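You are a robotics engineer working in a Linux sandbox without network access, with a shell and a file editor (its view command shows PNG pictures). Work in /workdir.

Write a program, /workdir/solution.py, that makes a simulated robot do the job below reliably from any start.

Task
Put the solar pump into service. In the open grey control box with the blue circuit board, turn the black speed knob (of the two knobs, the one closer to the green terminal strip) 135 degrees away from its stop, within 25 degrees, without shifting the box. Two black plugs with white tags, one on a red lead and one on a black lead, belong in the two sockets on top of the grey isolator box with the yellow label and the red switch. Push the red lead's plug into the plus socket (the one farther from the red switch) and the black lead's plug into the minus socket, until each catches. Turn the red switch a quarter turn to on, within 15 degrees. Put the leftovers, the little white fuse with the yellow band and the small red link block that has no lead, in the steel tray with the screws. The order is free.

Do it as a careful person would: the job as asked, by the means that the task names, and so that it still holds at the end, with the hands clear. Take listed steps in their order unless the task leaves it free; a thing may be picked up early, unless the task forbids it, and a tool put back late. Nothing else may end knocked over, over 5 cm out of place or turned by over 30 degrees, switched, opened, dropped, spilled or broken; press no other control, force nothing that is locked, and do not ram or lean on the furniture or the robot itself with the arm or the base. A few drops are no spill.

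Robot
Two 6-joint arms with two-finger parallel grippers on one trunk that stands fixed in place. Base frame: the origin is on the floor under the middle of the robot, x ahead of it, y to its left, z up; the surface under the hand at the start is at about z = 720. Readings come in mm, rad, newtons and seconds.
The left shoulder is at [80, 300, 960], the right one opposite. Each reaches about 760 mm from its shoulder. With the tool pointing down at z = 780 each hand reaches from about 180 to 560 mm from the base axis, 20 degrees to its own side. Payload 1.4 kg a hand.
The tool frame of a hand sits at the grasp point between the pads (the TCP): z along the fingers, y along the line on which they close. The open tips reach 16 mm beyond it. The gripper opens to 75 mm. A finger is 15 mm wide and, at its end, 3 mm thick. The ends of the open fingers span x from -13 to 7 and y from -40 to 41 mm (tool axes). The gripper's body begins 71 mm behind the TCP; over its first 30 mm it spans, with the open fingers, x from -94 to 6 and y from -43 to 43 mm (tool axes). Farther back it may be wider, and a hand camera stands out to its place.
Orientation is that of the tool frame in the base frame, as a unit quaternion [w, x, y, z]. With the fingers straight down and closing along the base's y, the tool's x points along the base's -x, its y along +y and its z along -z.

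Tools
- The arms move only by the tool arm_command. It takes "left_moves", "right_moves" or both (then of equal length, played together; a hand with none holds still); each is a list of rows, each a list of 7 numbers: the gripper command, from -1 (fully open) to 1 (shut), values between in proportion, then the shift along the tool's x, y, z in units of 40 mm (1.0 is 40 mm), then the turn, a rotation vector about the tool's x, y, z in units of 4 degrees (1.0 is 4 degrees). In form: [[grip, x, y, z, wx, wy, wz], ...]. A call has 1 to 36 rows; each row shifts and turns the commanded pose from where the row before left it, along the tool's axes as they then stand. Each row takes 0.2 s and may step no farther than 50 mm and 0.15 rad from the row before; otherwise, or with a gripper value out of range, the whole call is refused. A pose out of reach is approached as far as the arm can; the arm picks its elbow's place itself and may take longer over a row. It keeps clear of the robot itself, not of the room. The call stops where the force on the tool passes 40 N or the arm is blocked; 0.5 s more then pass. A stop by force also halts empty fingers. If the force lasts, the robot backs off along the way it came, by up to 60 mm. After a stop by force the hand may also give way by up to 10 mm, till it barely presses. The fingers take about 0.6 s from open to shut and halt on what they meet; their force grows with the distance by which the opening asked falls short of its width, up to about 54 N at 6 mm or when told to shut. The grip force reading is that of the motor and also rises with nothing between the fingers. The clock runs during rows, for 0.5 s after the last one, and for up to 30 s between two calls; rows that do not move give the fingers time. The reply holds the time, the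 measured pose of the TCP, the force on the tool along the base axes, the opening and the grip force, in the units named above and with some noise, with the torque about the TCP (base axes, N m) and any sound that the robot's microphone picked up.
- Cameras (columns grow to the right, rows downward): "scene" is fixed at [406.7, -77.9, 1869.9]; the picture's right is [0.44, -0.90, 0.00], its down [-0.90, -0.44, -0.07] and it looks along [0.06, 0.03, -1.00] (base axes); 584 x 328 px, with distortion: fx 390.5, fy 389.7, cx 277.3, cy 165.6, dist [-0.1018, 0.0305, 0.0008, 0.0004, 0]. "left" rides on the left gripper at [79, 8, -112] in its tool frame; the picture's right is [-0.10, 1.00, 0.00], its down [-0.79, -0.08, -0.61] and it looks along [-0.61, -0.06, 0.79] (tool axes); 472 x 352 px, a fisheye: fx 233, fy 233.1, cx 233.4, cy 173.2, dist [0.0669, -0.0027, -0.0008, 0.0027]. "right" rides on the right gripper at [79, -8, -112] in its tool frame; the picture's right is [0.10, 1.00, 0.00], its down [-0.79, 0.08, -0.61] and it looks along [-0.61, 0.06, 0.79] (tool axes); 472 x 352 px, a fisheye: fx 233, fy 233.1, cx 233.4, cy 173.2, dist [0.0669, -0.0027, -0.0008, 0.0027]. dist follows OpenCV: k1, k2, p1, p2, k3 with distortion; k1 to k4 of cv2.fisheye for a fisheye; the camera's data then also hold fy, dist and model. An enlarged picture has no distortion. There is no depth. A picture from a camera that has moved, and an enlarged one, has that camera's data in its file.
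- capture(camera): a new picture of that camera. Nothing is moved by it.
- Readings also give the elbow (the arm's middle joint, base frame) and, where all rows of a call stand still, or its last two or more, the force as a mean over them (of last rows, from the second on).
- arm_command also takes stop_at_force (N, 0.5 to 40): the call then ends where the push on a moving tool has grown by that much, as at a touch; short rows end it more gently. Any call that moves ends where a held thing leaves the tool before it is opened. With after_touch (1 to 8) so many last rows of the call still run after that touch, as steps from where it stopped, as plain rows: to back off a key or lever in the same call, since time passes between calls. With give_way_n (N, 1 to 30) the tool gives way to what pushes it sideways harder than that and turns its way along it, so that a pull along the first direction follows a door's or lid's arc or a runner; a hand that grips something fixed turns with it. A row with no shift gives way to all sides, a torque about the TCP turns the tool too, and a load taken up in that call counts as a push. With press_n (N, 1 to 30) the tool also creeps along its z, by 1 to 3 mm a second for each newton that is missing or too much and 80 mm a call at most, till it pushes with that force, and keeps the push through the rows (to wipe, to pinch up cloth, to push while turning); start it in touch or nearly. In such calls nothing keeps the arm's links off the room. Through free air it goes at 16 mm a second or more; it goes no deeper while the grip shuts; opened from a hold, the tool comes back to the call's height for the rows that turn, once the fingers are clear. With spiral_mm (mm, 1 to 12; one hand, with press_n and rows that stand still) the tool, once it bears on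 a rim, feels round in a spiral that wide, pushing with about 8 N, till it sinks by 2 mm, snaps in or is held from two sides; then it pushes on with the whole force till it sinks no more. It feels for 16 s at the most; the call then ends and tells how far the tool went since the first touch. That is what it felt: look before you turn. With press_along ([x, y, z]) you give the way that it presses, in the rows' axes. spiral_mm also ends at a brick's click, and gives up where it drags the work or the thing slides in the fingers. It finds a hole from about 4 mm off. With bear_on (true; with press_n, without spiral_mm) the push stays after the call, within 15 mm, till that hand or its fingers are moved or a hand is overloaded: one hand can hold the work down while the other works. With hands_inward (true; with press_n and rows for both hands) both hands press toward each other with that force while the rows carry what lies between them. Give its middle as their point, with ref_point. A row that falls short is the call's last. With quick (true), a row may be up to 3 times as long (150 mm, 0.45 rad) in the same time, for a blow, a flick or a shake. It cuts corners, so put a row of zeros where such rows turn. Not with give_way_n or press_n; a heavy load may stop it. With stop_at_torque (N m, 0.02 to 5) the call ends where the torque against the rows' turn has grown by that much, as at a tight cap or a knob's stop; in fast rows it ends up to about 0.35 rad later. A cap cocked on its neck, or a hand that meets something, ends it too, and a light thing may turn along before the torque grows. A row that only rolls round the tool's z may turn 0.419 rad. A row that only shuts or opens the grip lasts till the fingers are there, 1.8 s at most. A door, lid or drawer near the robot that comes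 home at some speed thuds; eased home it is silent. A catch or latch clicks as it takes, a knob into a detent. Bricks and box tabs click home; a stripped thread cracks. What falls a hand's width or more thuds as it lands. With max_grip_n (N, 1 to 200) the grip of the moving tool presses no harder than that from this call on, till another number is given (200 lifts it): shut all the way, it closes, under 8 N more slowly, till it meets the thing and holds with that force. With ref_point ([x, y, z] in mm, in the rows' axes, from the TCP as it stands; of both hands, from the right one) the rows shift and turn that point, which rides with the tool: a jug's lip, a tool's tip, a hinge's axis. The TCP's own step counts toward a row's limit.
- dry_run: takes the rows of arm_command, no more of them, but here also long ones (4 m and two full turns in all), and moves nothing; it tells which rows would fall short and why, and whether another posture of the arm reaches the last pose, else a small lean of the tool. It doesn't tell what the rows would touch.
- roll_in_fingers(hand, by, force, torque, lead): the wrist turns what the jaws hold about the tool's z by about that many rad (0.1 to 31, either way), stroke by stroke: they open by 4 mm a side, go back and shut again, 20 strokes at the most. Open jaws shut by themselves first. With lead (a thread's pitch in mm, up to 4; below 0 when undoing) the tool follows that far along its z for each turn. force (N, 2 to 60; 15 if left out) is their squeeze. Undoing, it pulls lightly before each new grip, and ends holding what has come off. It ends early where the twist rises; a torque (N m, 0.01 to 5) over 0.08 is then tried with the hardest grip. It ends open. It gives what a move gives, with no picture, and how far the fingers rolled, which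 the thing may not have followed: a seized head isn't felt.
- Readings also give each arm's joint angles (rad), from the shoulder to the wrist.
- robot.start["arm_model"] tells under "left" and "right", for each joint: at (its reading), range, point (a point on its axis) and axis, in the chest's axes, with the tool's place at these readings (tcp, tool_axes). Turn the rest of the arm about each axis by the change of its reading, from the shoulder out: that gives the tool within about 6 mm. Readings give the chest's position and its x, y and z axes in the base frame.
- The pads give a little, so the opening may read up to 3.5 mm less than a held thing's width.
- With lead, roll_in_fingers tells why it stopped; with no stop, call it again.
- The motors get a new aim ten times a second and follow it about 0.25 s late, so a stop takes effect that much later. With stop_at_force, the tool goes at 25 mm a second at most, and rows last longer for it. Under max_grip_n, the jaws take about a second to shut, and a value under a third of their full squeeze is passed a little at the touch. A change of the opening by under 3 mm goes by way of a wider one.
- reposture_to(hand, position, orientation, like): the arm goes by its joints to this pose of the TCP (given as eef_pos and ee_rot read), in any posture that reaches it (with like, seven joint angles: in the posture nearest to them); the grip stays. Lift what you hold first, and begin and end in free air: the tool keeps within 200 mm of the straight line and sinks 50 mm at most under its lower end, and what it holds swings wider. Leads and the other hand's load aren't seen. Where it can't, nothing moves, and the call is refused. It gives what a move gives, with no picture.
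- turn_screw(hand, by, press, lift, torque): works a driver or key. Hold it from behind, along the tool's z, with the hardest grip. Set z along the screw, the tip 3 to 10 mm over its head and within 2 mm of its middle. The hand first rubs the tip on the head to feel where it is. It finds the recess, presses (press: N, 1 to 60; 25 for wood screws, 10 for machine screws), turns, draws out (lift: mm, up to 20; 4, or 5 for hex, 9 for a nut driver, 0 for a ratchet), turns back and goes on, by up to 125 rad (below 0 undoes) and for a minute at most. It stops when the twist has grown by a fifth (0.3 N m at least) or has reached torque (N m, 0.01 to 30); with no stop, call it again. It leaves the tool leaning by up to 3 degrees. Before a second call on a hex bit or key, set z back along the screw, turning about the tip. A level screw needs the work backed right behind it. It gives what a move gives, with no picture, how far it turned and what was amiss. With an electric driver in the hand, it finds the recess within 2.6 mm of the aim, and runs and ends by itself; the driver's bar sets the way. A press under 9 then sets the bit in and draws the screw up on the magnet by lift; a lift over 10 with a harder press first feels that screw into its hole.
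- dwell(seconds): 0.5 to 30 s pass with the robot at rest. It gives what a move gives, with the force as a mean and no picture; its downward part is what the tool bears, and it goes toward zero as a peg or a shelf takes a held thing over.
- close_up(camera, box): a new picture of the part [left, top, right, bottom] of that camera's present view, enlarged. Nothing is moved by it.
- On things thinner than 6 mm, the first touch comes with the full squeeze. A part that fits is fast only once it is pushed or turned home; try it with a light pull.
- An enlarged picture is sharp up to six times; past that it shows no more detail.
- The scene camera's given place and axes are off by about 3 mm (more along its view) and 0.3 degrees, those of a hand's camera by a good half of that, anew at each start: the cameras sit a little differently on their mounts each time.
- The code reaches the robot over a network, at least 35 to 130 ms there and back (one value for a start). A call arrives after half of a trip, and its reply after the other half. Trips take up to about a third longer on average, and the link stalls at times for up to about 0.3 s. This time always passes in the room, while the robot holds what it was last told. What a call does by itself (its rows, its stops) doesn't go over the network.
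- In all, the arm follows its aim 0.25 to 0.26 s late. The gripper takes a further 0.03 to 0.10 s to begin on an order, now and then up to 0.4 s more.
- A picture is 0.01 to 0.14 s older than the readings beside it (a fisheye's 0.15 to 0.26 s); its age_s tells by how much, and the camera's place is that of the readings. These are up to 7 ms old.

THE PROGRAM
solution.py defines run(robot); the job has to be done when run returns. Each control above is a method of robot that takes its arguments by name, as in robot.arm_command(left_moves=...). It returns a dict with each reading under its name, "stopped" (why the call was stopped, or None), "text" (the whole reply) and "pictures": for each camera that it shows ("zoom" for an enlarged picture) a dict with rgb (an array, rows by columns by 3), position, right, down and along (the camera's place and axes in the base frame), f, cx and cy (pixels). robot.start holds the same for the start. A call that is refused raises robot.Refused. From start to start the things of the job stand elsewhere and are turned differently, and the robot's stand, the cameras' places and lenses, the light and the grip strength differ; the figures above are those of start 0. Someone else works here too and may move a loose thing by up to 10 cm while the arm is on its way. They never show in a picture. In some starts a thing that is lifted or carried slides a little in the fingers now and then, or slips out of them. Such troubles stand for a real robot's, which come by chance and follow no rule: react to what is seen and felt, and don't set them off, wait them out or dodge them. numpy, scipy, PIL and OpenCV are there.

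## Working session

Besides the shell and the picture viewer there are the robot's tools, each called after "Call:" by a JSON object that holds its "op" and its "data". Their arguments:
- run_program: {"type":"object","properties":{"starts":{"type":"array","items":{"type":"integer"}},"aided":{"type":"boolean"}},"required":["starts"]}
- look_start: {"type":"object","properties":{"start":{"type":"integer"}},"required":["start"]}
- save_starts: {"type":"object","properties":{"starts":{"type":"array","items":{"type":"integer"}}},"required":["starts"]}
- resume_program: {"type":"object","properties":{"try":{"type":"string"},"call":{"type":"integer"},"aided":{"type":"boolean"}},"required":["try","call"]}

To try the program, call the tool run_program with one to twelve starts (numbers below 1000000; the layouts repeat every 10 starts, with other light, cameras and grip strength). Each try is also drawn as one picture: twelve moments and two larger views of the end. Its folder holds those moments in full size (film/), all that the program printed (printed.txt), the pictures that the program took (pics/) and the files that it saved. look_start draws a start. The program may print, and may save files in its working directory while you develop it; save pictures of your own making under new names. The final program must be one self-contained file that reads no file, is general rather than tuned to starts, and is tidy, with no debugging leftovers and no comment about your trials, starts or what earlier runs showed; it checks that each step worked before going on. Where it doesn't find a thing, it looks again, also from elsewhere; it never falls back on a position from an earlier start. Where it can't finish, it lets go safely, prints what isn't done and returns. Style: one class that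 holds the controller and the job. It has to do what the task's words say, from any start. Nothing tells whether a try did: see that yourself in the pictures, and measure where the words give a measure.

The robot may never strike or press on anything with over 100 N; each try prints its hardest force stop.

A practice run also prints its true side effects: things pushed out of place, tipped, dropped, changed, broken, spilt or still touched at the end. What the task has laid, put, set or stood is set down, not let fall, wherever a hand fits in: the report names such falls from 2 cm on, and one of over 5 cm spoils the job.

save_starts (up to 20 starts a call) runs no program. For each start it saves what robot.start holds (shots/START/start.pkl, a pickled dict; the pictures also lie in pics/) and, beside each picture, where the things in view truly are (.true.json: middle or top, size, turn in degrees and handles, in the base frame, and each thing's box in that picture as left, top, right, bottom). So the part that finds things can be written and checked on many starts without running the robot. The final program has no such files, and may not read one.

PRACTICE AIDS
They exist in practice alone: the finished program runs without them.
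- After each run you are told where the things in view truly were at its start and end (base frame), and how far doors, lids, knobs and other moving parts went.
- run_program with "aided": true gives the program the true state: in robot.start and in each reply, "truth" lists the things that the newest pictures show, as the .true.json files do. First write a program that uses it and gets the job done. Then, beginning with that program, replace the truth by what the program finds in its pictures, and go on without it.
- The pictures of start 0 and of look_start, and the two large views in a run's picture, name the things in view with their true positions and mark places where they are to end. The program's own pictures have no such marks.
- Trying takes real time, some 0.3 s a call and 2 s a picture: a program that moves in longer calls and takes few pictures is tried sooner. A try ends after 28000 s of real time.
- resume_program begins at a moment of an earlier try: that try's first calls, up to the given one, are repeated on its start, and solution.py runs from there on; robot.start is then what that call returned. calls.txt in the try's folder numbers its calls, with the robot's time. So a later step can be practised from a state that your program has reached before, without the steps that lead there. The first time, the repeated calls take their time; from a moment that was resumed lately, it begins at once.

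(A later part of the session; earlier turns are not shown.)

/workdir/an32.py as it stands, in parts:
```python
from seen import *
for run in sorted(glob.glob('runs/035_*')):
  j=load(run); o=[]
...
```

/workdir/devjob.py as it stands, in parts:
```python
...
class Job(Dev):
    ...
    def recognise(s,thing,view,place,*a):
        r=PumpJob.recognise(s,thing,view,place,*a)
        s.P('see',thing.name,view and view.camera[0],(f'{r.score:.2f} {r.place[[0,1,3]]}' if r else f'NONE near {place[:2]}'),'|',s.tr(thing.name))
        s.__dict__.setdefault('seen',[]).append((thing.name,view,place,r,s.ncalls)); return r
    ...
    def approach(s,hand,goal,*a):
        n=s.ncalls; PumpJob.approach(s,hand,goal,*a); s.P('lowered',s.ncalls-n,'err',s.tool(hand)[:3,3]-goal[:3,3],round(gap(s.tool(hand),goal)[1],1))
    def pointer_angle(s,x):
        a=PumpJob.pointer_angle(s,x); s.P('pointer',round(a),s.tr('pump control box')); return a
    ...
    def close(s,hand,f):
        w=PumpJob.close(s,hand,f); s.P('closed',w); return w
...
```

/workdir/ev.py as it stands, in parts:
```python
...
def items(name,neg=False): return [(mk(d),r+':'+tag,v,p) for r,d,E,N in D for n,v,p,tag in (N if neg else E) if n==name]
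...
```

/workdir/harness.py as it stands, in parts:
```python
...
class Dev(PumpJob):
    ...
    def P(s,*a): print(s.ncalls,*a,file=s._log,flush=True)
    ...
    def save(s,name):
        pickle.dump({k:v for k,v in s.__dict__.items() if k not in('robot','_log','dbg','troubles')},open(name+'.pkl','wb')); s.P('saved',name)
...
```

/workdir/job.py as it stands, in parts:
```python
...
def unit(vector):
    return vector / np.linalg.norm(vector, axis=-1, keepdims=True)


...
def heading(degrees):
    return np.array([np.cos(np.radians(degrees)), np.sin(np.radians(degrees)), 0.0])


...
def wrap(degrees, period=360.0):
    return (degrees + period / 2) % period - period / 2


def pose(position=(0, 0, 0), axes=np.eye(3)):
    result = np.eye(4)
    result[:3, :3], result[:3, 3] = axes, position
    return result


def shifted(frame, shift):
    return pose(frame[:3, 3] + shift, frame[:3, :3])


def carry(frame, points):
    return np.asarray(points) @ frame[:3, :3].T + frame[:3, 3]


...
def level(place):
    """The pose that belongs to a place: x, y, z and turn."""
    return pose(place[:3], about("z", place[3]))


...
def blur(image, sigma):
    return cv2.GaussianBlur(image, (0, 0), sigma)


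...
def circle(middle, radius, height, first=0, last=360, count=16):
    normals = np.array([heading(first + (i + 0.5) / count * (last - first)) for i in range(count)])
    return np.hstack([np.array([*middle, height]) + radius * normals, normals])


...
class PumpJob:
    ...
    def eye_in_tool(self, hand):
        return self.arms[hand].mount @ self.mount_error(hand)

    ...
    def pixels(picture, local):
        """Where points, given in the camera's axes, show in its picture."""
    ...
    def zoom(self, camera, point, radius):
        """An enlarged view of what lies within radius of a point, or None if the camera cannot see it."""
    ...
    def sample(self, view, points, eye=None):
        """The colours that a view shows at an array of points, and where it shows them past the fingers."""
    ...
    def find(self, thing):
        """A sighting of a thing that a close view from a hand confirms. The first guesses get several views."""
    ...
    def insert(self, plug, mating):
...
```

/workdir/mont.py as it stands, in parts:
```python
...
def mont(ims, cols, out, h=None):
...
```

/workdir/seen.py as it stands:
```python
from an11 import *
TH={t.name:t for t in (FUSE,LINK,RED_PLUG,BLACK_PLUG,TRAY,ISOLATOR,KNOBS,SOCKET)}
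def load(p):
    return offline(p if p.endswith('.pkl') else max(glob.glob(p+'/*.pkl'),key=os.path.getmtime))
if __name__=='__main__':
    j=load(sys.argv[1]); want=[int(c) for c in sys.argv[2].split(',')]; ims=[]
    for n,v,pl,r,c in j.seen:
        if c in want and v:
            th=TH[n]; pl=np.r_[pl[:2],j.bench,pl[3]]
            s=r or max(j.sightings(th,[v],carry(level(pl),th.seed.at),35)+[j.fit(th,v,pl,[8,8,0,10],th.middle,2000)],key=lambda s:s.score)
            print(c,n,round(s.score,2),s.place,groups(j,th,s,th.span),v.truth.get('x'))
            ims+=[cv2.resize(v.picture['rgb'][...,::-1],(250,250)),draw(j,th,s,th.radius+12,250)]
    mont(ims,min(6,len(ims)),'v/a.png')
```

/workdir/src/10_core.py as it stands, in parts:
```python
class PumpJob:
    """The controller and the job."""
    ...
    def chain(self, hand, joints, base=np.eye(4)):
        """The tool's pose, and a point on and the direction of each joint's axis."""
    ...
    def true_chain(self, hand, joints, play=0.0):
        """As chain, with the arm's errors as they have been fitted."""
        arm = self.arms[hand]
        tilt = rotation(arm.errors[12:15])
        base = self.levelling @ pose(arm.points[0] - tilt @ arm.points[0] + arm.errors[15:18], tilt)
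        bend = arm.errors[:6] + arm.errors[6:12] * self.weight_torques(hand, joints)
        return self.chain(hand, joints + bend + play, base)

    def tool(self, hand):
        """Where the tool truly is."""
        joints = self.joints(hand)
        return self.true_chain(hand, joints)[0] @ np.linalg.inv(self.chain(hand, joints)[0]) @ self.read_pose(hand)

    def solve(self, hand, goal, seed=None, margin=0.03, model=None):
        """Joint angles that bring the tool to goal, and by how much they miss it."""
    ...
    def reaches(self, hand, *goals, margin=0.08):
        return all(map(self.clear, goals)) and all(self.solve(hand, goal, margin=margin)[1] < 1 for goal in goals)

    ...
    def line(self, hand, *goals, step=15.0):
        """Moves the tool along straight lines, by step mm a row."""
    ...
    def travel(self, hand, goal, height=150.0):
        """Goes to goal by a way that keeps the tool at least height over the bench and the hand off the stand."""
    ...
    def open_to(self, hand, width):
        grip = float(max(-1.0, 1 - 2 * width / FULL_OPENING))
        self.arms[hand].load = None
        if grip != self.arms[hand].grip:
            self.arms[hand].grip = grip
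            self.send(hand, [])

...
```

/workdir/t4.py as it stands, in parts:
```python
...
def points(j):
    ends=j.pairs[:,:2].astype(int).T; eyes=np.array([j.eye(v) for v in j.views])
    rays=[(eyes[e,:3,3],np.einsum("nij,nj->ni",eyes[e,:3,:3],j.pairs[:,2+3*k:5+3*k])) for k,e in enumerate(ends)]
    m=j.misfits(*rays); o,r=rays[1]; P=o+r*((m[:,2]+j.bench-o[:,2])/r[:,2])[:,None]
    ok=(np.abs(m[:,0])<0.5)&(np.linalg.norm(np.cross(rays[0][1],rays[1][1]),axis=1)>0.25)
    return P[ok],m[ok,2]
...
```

View /workdir/v/a.png

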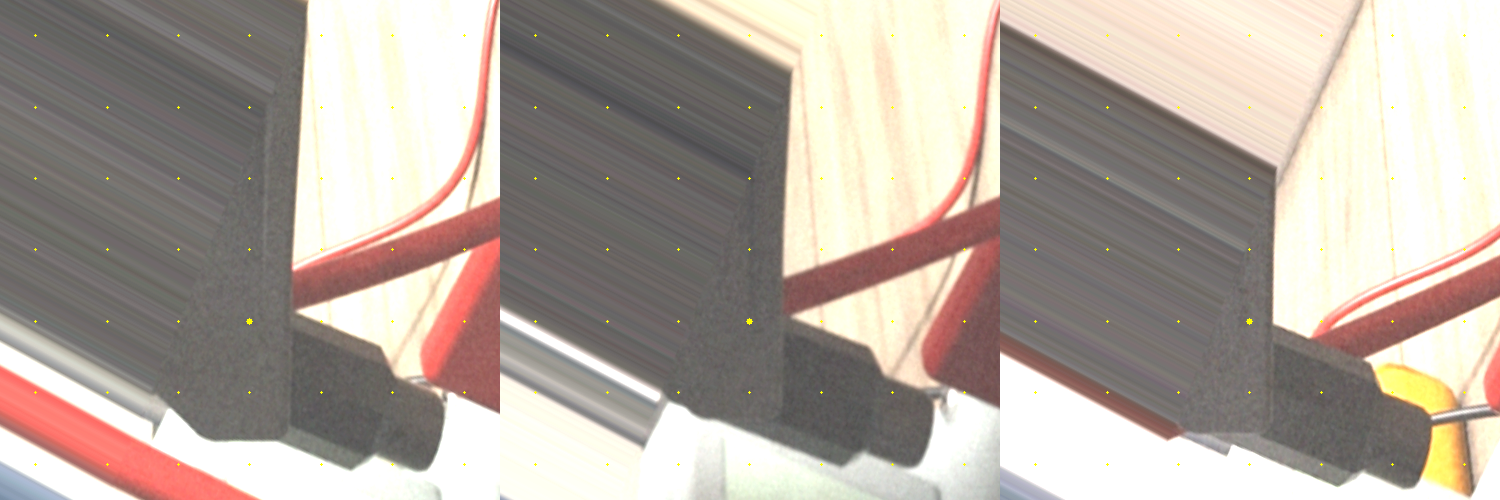

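```bash
cd /workdir; cat > exp_knob.py <<'E'
from devjob import *
def twist(j,place,degrees,X,tilt=10,mid=8,deep=5,force=15,span=0.44,opening=23):
    def grasp(roll, lean):
        along = unit(np.array([np.tan(np.radians(lean)), -np.tan(np.radians(tilt)), -1.0]))
        across = unit(np.cross(along, heading(roll - 90)))
        axes = np.c_[np.cross(across, along), across, along]
        return level(place) @ pose(KNOBS.seed.at - deep * UP - axes @ [X, 0, 11], axes)
    hand="left"; self=j
    lean = next((lean for lean in (20, 25, 30, 35) if self.reaches(hand, grasp(24, lean), grasp(-8, lean), margin=0.05)), None)
    strokes = int(abs(degrees) / 36) + 1
    swing = span * degrees / strokes
    first = grasp(mid + swing, lean); back = -first[:3, 2]
    self.open_to(hand, opening)
    self.travel(hand, shifted(first, 95 * back))
    self.approach(hand, shifted(first, 35 * back), 20 * back)
    glimpse = self.recognise(KNOBS, self.zoom(hand, carry(level(place), KNOBS.middle), 55), place, 10, 0.85)
    place = glimpse.place if glimpse else place
    first, last = grasp(mid + swing, lean), grasp(mid - swing, lean)
    self.approach(hand, first, 45 * back)
    o=[]
    def at(): return carry(np.linalg.inv(j.tool(hand))@level(place),KNOBS.seed.at-deep*UP)-[0,0,11]
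    for stroke in range(strokes):
        if stroke: self.line(hand, first, step=25)
        a=at(); w=self.close(hand, force); b=at()
        self.line(hand, last, step=20); c=at()
        self.open_to(hand, opening); j.P('STROKE',X,a,b,c,at(),w)
    self.line(hand, shifted(last, -60 * last[:3, 2]), step=10)
def series(j,opts,deg=70):
    s=j.find(KNOBS); p=j.pointer_angle(s)
    for o in opts:
        twist(j,s.place,deg,**o)
        s2=j.find(KNOBS); p2=j.pointer_angle(s2)
        j.P('RESULT',o,'turned',round(wrap(p-p2)),'box',(s2.place-s.place)[[0,1,3]]); s,p=s2,p2
    j.save('k')
E
cat > solution.py <<'E'
import sys; sys.path.insert(0,'/workdir')
from exp_knob import *
def run(robot):
    j=Job(robot,'/workdir/runs/035_start41/c276.pkl',82)
    series(j,[dict(X=-1),dict(X=-3),dict(X=-5),dict(X=-7)],64)
E
```

```text
(no output)
```

Call:
{"op": "resume_program", "data": {"try": "runs/035_start41", "call": 82}}

```text
start 41: the program ran to its end; ended at 419 s after 115 calls; force stops 0; side effects: none; picture: runs/038_start41/film.png
truly, at the start (base frame, mm): speed knob middle [642.0, 239.0, 773.0], turned to 0.0 degrees (shut 0.0, open 270.0); plus array plug middle [469.0, -21.0, 729.0], turned 0.0 degrees; array isolator box middle [730.0, -230.0, 780.0], turned -90.0 degrees; minus array plug middle [501.0, 220.0, 729.0], turned 171.0 degrees; isolator switch middle [715.0, -278.0, 794.0], turned to 0.0 degrees (shut 0.0, open 90.0); yellow-banded suspect fuse middle [410.0, -25.0, 725.0], turned -167.0 degrees; screw tray middle [222.0, -135.0, 728.0], turned -124.0 degrees; tank sensor link middle [264.0, -30.0, 727.0], turned -90.0 degrees; knurled cover screw middle [248.0, -157.0, 728.0], turned -76.0 degrees; knurled cover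 screw middle [229.0, -144.0, 728.0], turned -76.0 degrees; knurled cover screw middle [209.0, -131.0, 728.0], turned -76.0 degrees; knurled cover screw middle [190.0, -118.0, 728.0], turned -76.0 degrees; sensor gland nut middle [539.0, 276.0, 767.0], turned to 0.0 degrees (shut 0.0, open 180.0); pump gland nut middle [542.0, 307.0, 767.0], turned to 0.0 degrees (shut 0.0, open 180.0); solar gland nut middle [552.0, 342.0, 767.0], turned to 0.0 degrees (shut 0.0, open 180.0); battery gland nut middle [559.0, 366.0, 767.0], turned to 0.0 degrees (shut 0.0, open 180.0)
truly, at the end (base frame, mm): speed knob middle [634.0, 240.0, 773.0], turned to 229.8 degrees (shut 0.0, open 270.0); plus array plug middle [469.0, -21.0, 729.0], turned 0.0 degrees; array isolator box middle [730.0, -230.0, 780.0], turned -90.0 degrees; minus array plug middle [501.0, 220.0, 729.0], turned 171.0 degrees; isolator switch middle [715.0, -278.0, 794.0], turned to 0.0 degrees (shut 0.0, open 90.0); screw tray middle [222.0, -135.0, 728.0], turned -124.0 degrees; TANK terminal screw middle [601.0, 261.0, 766.0], turned to 0.0 degrees (shut 0.0, open 360.0); COM2 terminal screw middle [603.0, 270.0, 766.0], turned to 0.0 degrees (shut 0.0, open 360.0); COM1 terminal screw middle [606.0, 280.0, 766.0], turned to 0.0 degrees (shut 0.0, open 360.0); WELL terminal screw middle [608.0, 289.0, 766.0], turned to 0.0 degrees (shut 0.0, open 360.0); W terminal screw middle [611.0, 304.0, 766.0], turned to 0.0 degrees (shut 0.0, open 360.0); timer knob middle [666.0, 232.0, 773.0], turned to 0.0 degrees (shut 0.0, open 270.0); V terminal screw middle [614.0, 313.0, 766.0], turned to 0.0 degrees (shut 0.0, open 360.0); U terminal screw middle [616.0, 323.0, 766.0], turned to 0.0 degrees (shut 0.0,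 open 360.0); sensor gland nut middle [533.0, 281.0, 767.0], turned to 0.0 degrees (shut 0.0, open 180.0); P- terminal screw middle [621.0, 337.0, 766.0], turned to 0.0 degrees (shut 0.0, open 360.0)
truly, parts that move: speed knob turns from 0 (shut) to 270 (open) degrees: 0 at the start, 0 to 230.4 on the way, 229.8 at the end; isolator switch turns from 0 (shut) to 90 (open) degrees: 0 at the start, 0 to 0 on the way, 0 at the end; sensor gland nut turns from 0 (shut) to 180 (open) degrees: 0 at the start, 0 to 0 on the way, 0 at the end; pump gland nut turns from 0 (shut) to 180 (open) degrees: 0 at the start, 0 to 0 on the way, 0 at the end; solar gland nut turns from 0 (shut) to 180 (open) degrees: 0 at the start, 0 to 0 on the way, 0 at the end; battery gland nut turns from 0 (shut) to 180 (open) degrees: 0 at the start, 0 to 0 on the way, 0 at the end; TANK terminal screw turns from 0 (shut) to 360 (open) degrees: 0 at the start, 0 to 0 on the way, 0 at the end; COM2 terminal screw turns from 0 (shut) to 360 (open) degrees: 0 at the start, 0 to 0 on the way, 0 at the end
```

```bash
cd /workdir; grep -E "STROKE|RESULT|>>" $(ls -d runs/* | tail -1)/log.txt | cut -c1-150
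```

```text
104 STROKE -1 [-0.1 -3.4 -0.5] [-0.3 -0.7 -1.8] [-0.9  0.8 -1.6] [ 0.5  1.  -1.1] 16.1
108 STROKE -1 [ 1.7 -3.6 -5.5] [ 1.4 -1.4 -5.2] [ 1.7 -1.6 -5.5] [-1.6 -4.2 -1.3] 17.6
115 RESULT {'X': -1} turned 46 box [-3.4 -1.1 -0.9]
133 STROKE -3 [-2.   0.3  1. ] [-2.2 -0.5  0.8] [-2.1  1.4  1.6] [-1.1  1.8  2. ] 14.7
137 STROKE -3 [-0.1 -3.8 -3.3] [-0.8 -1.1 -3.3] [-0.8  0.1 -3.3] [ 0.3  0.4 -2.8] 16.5
143 RESULT {'X': -3} turned 67 box [-0.4  0.2 -0.5]
161 STROKE -5 [-3.4  0.   3.8] [-3.6  0.1  3.1] [-3.4  2.   3.3] [-2.3  2.4  4.4] 14.1
165 STROKE -5 [-1.1 -3.1 -3.1] [-2.1 -0.9 -3.2] [-2.   0.6 -2.7] [-1.2  0.4 -2.7] 16.5
171 RESULT {'X': -5} turned 55 box [-1.8  0.7 -0.8]
187 STROKE -7 [-4.7  2.   3.3] [-4.1 -0.6  0.2] [-4.1  1.8  0.9] [-2.6  1.7  1.4] 15.0
191 STROKE -7 [-1.2 -3.9 -4.1] [-2.6 -1.1 -4.1] [-2.5 -1.5 -4.1] [-1.1 -1.4 -4. ] 16.5
197 RESULT {'X': -7} turned 55 box [-2.5 -0.1 -0.8]
```

```bash
cd /workdir; cat > an34.py <<'E'
from seen import *
j=load('runs/036_start41/k.pkl'); V=j.shots['k']
a=j.arms['left']; Ti=np.linalg.inv(a.tool); print('roll axis',carry(Ti,a.points[5]),Ti[:3,:3]@a.axes[5],'yaw axis',carry(Ti,a.points[4]),'mount err',a.errors[21:24])
ims=[]
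y,z=np.meshgrid(np.arange(-45,45,.18),np.arange(-60,30,.18))
rgb,_=j.sample(V[3],np.dstack([0*y+6,y,z]),j.eye_in_tool('left')@np.linalg.inv(j.eye(V[3]))@j.eye(V[3]) if 0 else np.linalg.inv(j.true_chain('left',V[3].joints)[0])@j.eye(V[3]))
im=np.clip(rgb[...,::-1]*1.8,0,255).astype(np.uint8).copy()
for p in range(-40,41,10):
    for q in range(-50,21,10): cv2.circle(im,(int((p+45)/.18),int((q+60)/.18)),3 if (p,q)==(0,0) else 1,(0,255,255),-1)
ims.append(im[:500,:500])
# wall: sheets across the wall at several heights
place=np.array([637.6,239.6,720,-10.3])
for h in (72,78):
  row=[]
  for v in (V[1],V[3],V[4]):
    x,y=np.meshgrid(np.arange(-30,0,.18),np.arange(-45,45,.18))
    rgb,_=j.sample(v,carry(level(place),np.dstack([x,y,0*x+h])),j.eye(v)); row.append(rgb[:500,:166,::-1])
  im=np.hstack(row+[np.zeros((500,2,3),np.uint8)]).copy()
  for q in range(-40,21,5): cv2.putText(im,str(q),(150,int((q+45)/.18)+4),0,.35,(0,0,255)); cv2.line(im,(0,int((q+45)/.18)),(12,int((q+45)/.18)),(0,0,255))
  ims.append(im)
mont(ims,3,'v/a.png')
E
python3 an34.py; for r in runs/037_*; do grep "see knobs" $r/log.txt | awk '{printf "%s %s %s %s | ",$5,$6,$7,$8}' | cut -c1-200; echo; done
```

```text
roll axis [ -44.    0. -131.] [-0. -0. -1.] yaw axis [ -83.5    0.2 -166.3] mount err [-0.6  0.2 -3.6]
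0.87 [640.8 240.5 -11.9] | 0.64 [636.3 241.4 -10.8] | 0.88 [641.8 239.4 -10.7] | 0.63 [636.7 240.6 -10.9] | 0.88 [642.9 236.8 -10.3] | 0.63 [637.9 238.5 -10.5] | 0.88 [643.9 235.4 -9.7] | 0.63 [638.9 

0.83 [591.2 291.4 -10.7] | 0.48 [590.6 290.9 -10.4] | 0.82 [591.1 291.9 -10.1] | 0.48 [588.9 291.3 -11.1] | 0.81 [590.7 292. -11.1] | 

0.89 [586.1 235.8 -11.1] | 0.63 [582.6 237.2 -11.1] | 0.89 [584.8 237.1 -11.9] | 

0.85 [645. 286.2 -10.1] | 0.53 [643.9 287.1 -11.6] | 0.86 [645. 287.5 -11. | 0.50 [643.8 286.7 -10.6] | 0.86 [644.7 287.4 -10.8] | 
```

View /workdir/v/a.png

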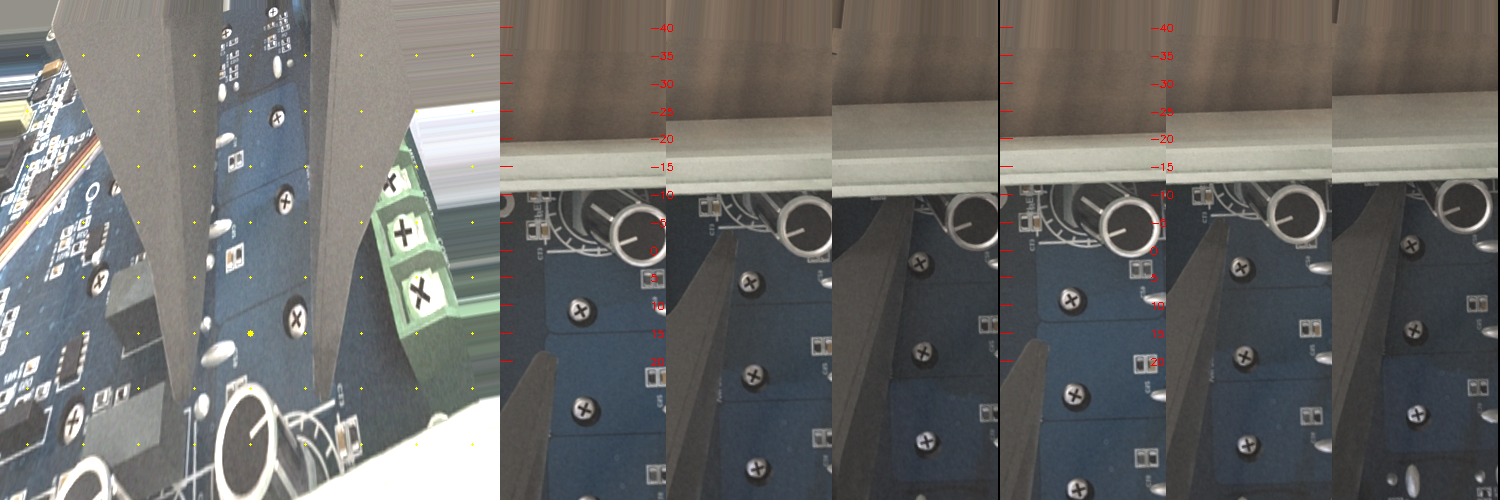

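```bash
cd /workdir; cat > an35.py <<'E'
from seen import *
np.set_printoptions(precision=2)
j=load('runs/036_start41/k.pkl')
def grasp(place,roll,lean,tilt=10,X=0,deep=5):
    along = unit(np.array([np.tan(np.radians(lean)), -np.tan(np.radians(tilt)), -1.0]))
    across = unit(np.cross(along, heading(roll - 90)))
    axes = np.c_[np.cross(across, along), across, along]
    return level(place) @ pose(KNOBS.seed.at - deep * UP - axes @ [X, 0, 11], axes)
def clearance(T,w):
    z=np.arange(16,-50,-1.); t=np.interp(z,[-50,-35,-15,0,16],[23,16,8,5.5,3]); x=np.interp(z,[-50,16],[7,5])
    P=carry(T,np.vstack([np.c_[x,s*(w/2+t),z] for s in(-1,1)])); P=P[P[:,2]<78]
    return 12+P[:,1].min()
for tilt in (0,10,20,28):
    print('tilt',tilt,'clear open',np.array([clearance(grasp(np.zeros(4),r,20,tilt),23) for r in (-24,-16,-8,0,8,16,24)]),'closed',np.array([clearance(grasp(np.zeros(4),r,20,tilt),18) for r in (-24,-16,-8)]))
for p in ((592,239),(642,239),(592,289),(642,289)):
  for tilt in (10,20):
    place=np.r_[p,720,-11]
    print(p,tilt,[ (lambda q:(round(q[0][5],2),round(q[1])))(j.solve('left',grasp(place,r,20,tilt),margin=0.0)) for r in (-24,-16,-8,24)], j.solve('left',grasp(place,8,20,tilt))[0])
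E
python3 an35.py | sed 's/np.float64//g'
```

```text
tilt 0 clear open [-0.36  1.7   3.97  5.85  3.06  0.39 -1.92] closed [0.51 2.35 4.25]
tilt 10 clear open [1.16 2.71 4.41 6.25 4.38 2.6  0.95] closed [2.1  3.35 4.73]
tilt 20 clear open [0.7  2.18 3.83 5.65 3.77 1.97 0.29] closed [1.62 2.8  4.15]
tilt 28 clear open [ 0.49  1.89  3.49  5.29  3.4   1.58 -0.08] closed [1.38 2.5  3.81]
(592, 239) 10 [((0.97), 0), ((1.1), 0), ((1.22), 0), ((1.76), 0)] [-0.04  0.96  1.31  0.54  1.35  1.49]
(592, 239) 20 [((0.9), 0), ((1.03), 0), ((1.15), 0), ((1.72), 0)] [-0.09  1.04  1.2   0.63  1.17  1.43]
(642, 239) 10 [((0.98), 0), ((1.1), 0), ((1.23), 0), ((1.77), 0)] [-0.03  1.18  0.86  0.76  1.35  1.49]
(642, 239) 20 [((0.93), 7), ((1.05), 4), ((1.17), 1), ((1.73), 0)] [-0.08  1.31  0.65  0.9   1.18  1.43]
(592, 289) 10 [((0.88), 0), ((1.0), 0), ((1.12), 0), ((1.66), 0)] [-0.14  0.98  1.26  0.59  1.32  1.38]
(592, 289) 20 [((0.8), 0), ((0.92), 0), ((1.05), 0), ((1.61), 0)] [-0.19  1.08  1.11  0.72  1.15  1.32]
(642, 289) 10 [((0.89), 2), ((1.01), 0), ((1.14), 0), ((1.67), 0)] [-0.13  1.22  0.78  0.82  1.32  1.4 ]
(642, 289) 20 [((0.85), 12), ((0.96), 10), ((1.08), 7), ((1.63), 0)] [-0.17  1.38  0.51  1.    1.16  1.34]
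```

```bash
cd /workdir; cat > an36.py <<'E'
from seen import *
ims=[]
for r in sorted(glob.glob('runs/035_*'))+sorted(glob.glob('runs/037_*')):
    j=load(r); v=[x[1] for x in j.seen if x[0]=='knobs' and x[1].opening<30][0]
    y,z=np.meshgrid(np.arange(-20,20,.16),np.arange(-8,24,.16))
    rgb,_=j.sample(v,np.dstack([0*y+5,y,z]),np.linalg.inv(j.true_chain('left',v.joints)[0]@np.linalg.inv(j.chain('left',v.joints)[0])@v.read@np.linalg.inv(j.arms['left'].mount))@j.eye(v))
    im=np.clip(rgb[...,::-1]*1.6,0,255).astype(np.uint8).copy()
    for p in (-v.opening/2,v.opening/2):
        for q in (0,8,16): cv2.circle(im,(int((p+20)/.16),int((q+8)/.16)),2,(0,255,255),-1)
    cv2.putText(im,r[-2:]+' '+str(j.arms['left'].errors[21:24]),(3,12),0,.42,(0,255,255))
    ims.append(im[:200,:250])
cv2.imwrite('v/a.png',np.vstack([np.hstack(ims[i:i+6]) for i in (0,6)]))
E
python3 an36.py
```

```text
(no output)
```

View /workdir/v/a.png

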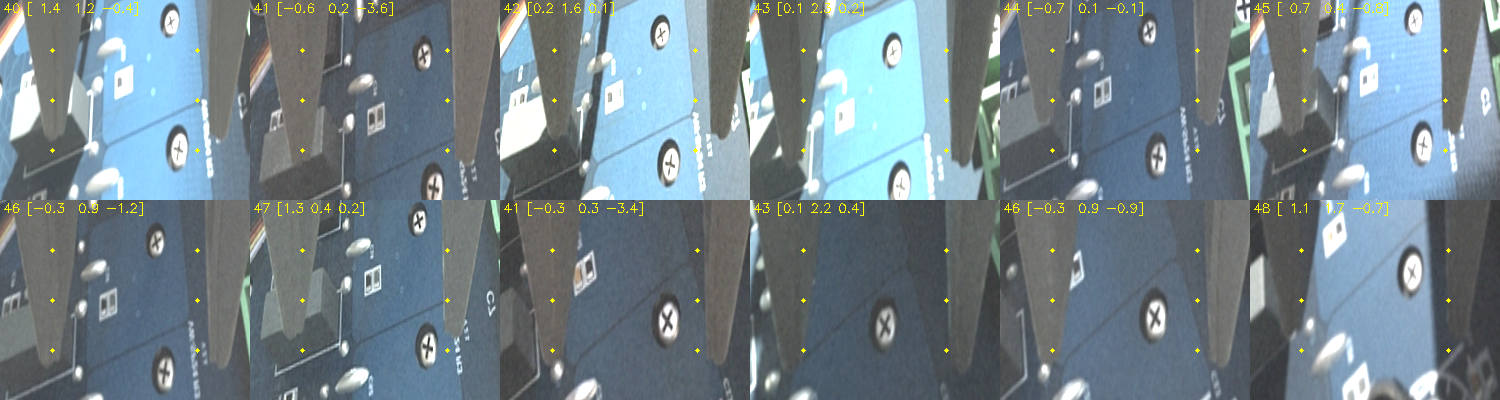

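```bash
cd /workdir; cat > an37.py <<'E'
from seen import *
def edge_image(views):
    out=0
    for v in views:
        L=blur(np.log(v.picture['rgb']+np.float32(12)),0.6)
        out=out+np.tanh(5*np.linalg.norm(np.dstack(np.gradient(L,axis=(0,1))),axis=2))
    return out/len(views)
if __name__=='__main__':
  D={}
  for r in sorted(glob.glob('runs/03[125]_*')):
    j=load(min(glob.glob(r+'/c*.pkl'),key=os.path.getmtime))
    for h in HANDS: D[r[-2:],h]=(edge_image([v for v in j.views if v.camera==h][:10]),{k:v for k,v in j.lenses[h].items() if k!='rgb'},j.arms[h].mount,j.arms[h].errors[18:24])
  pickle.dump(D,open('fing.dat','wb'))
  ims=[]
  for k in list(D)[:4]:
    E,lens,mount,_=D[k]
    y,z=np.meshgrid(np.arange(-55,55,.15),np.arange(-15,25,.15))
    sp=PumpJob.pixels(lens,carry(np.linalg.inv(mount),np.dstack([0*y+5,y*SIDE[k[1]],z]))).astype(np.float32)
    im=cv2.cvtColor(np.uint8(255*cv2.remap(E,sp,None,cv2.INTER_CUBIC).clip(0,1)),cv2.COLOR_GRAY2BGR)
    for p in range(-50,51,5):
        for q in range(-10,21,5): cv2.circle(im,(int((p+55)/.15),int((q+15)/.15)),2 if p%10==0 and q%10==0 else 1,(0,0,255),-1)
    ims.append(im)
  cv2.imwrite('v/a.png',np.vstack([np.hstack(ims[:2]),np.hstack(ims[2:])]))
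E
python3 an37.py
```

```text
Traceback (most recent call last):
  File "/workdir/an37.py", line 11, in <module>
    j=load(min(glob.glob(r+'/c*.pkl'),key=os.path.getmtime))
           ~~~^^^^^^^^^^^^^^^^^^^^^^^^^^^^^^^^^^^^^^^^^^^^^
ValueError: min() iterable argument is empty
```

View /workdir/v/a.png

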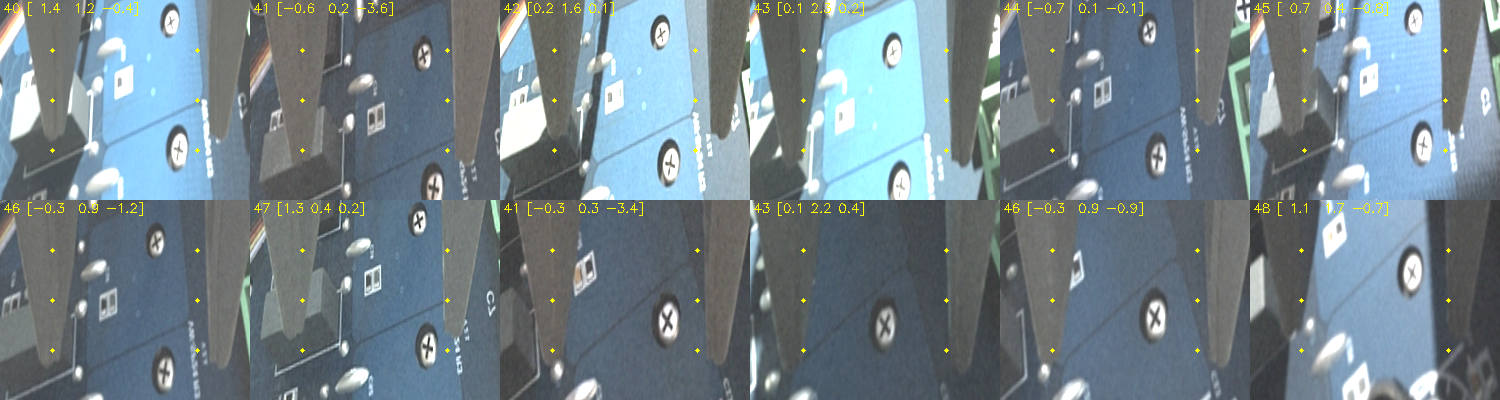

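```bash
cd /workdir; sed -i "s#r+'/c\*.pkl'#r+'/*.pkl'#" an37.py; python3 an37.py
```

```text
(no output)
```

View /workdir/v/a.png

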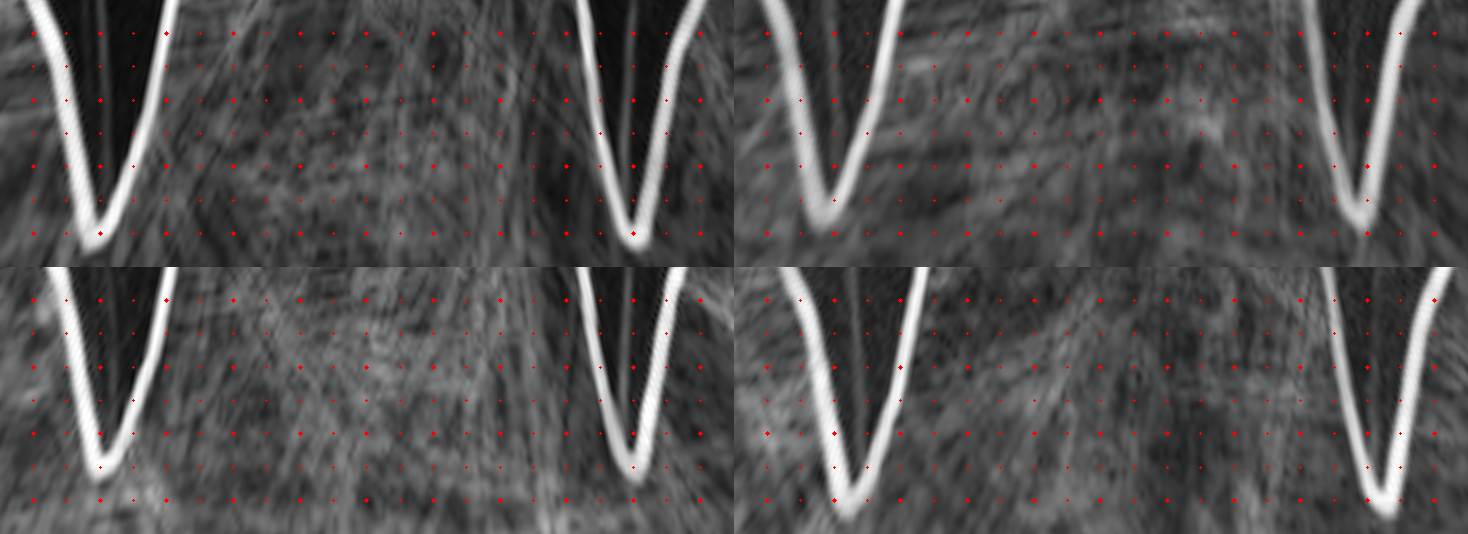

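```bash
cd /workdir; cat > an38.py <<'E'
from seen import *
from scipy.optimize import minimize
from scipy.ndimage import map_coordinates
np.set_printoptions(precision=2)
D=pickle.load(open('fing.dat','rb'))
def outline(T,h):
    P=np.vstack([np.linspace((5,a,-4),(5,b,14),8) for a,b in T.reshape(-1,2)]); return P*[1,SIDE[h],1]
def score(k,T,s):
    E,lens,mount,_=D[k]; sp=PumpJob.pixels(lens,carry(np.linalg.inv(mount),outline(T,k[1]))-s)
    return map_coordinates(blur(E,0.7),[sp[...,1],sp[...,0]],order=1).mean(-1)
T=np.array([-45.5,-42,-31.5,-37,33.5,38,45.5,42.])
G=np.mgrid[-6:6.1:.5,-6:6.1:.5,-6:6.1:1].reshape(3,-1).T
for it in range(4):
    S={}
    for k in D:
        s=G[score(k,T,G[:,None]).argmax()]; S[k]=minimize(lambda s:-score(k,T,s),s,method='Nelder-Mead',options=dict(initial_simplex=s+np.r_[[[0,0,0]],.3*np.eye(3)],xatol=.02)).x
    A=np.array([S[k]*[SIDE[k[1]],1,1] for k in D]); m=A.mean(0); print('mean',m,'sd',A.std(0),'score',np.round(np.percentile([score(k,T,S[k]) for k in D],[0,50]),2))
    for k in D: S[k]=S[k]-m*[SIDE[k[1]],1,1]
    for i in range(0,8,2):
        def f(x):
            U=T.copy(); U[i:i+2]=x; return -sum(score(k,U,S[k]) for k in list(D)[::2]+list(D)[1::6])
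        T[i:i+2]=minimize(f,T[i:i+2],method='Nelder-Mead',options=dict(initial_simplex=T[i:i+2]+np.r_[[[0,0]],.7*np.eye(2)],xatol=.03)).x
    print(T)
B=np.array([D[k][3][3:] for k in D]); A=np.array([S[k] for k in D])
print('corr with fitted',[np.corrcoef(A[:,i],B[:,i])[0,1].round(2) for i in range(3)],'fitted mean',B.mean(0),B.std(0))
for h in HANDS: print(h,np.array([S[k] for k in D if k[1]==h]).mean(0))
print({k[0]:S[k].round(1).tolist() for k in D if k[1]=='left' and k[0]>='40'})
E
python3 an38.py
```

```text
mean [-0.08  0.31 -1.39] sd [1.29 1.49 2.13] score [0.72 0.79]
[-45.01 -41.82 -30.93 -36.67  33.51  37.37  45.1   41.84]
mean [-0.01  0.    0.01] sd [1.27 1.46 2.17] score [0.72 0.8 ]
[-44.99 -41.83 -30.91 -36.68  33.55  37.35  45.12  41.85]
mean [ 0.   -0.01  0.02] sd [1.27 1.46 2.16] score [0.72 0.8 ]
[-44.99 -41.83 -30.93 -36.67  33.56  37.34  45.12  41.84]
mean [-0.   -0.   -0.01] sd [1.27 1.45 2.16] score [0.72 0.8 ]
[-44.99 -41.83 -30.91 -36.68  33.56  37.33  45.12  41.84]
corr with fitted [np.float64(0.72), np.float64(0.71), np.float64(0.9)] fitted mean [ 0.51  1.21 -0.64] [0.88 0.79 1.21]
left [ 0.26 -0.25  0.44]
right [ 0.26  0.25 -0.44]
{'40': [0.0, -0.7, 0.2], '41': [-1.1, 0.4, -4.4], '42': [-1.4, -0.0, 1.9], '43': [0.2, 2.2, 2.6], '44': [-0.2, -3.2, 0.3], '45': [1.8, -2.4, -0.8], '46': [-1.1, 1.1, 0.4], '47': [2.4, -1.0, -1.7]}
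```

```bash
cd /workdir; cat > an39.py <<'E'
from seen import *
j=load('runs/036_start41/k.pkl')
S=[x[3] for x in j.seen if x[0]=='knobs' and x[3]][:3]
k=load('runs/037_start46'); S2=[x[3] for x in k.seen if x[0]=='knobs' and x[3]][:1]
x,y=np.meshgrid(np.arange(-40,45,.25),np.arange(-15,45,.25)); H=np.arange(25,62,1.); C=[]
for h in H:
    G=[]
    for s in S:
        rgb,val=j.sample(s.view,carry(level(s.seeming),np.dstack([x,y,0*x+h]))); g=np.log(rgb+np.float32(12)).mean(2); g=blur(g,1)-blur(g,6); G.append(g/np.sqrt(blur(g*g,6)+2e-4)*val)
    C.append(blur(G[0]*G[1]+G[0]*G[2],8))
C=np.array(C); Z=H[C.argmax(0)]; ok=C.max(0)>0.9
im=cv2.applyColorMap(np.uint8((Z-25)/37*255),cv2.COLORMAP_JET); im[~ok]=0
for q in range(10,240,20):
    for p in range(10,340,24):
        if ok[q,p]: cv2.putText(im,str(int(Z[q,p])),(p-8,q+4),0,.3,(255,255,255))
rgb=j.sample(S[0].view,carry(level(S[0].seeming),np.dstack([x,y,0*x+45])))[0][...,::-1]
cv2.imwrite('v/a.png',cv2.resize(np.hstack([im,np.clip(rgb*1.5,0,255).astype(np.uint8)]),None,fx=2,fy=2))
E
python3 an39.py
```

```text
(no output)
```

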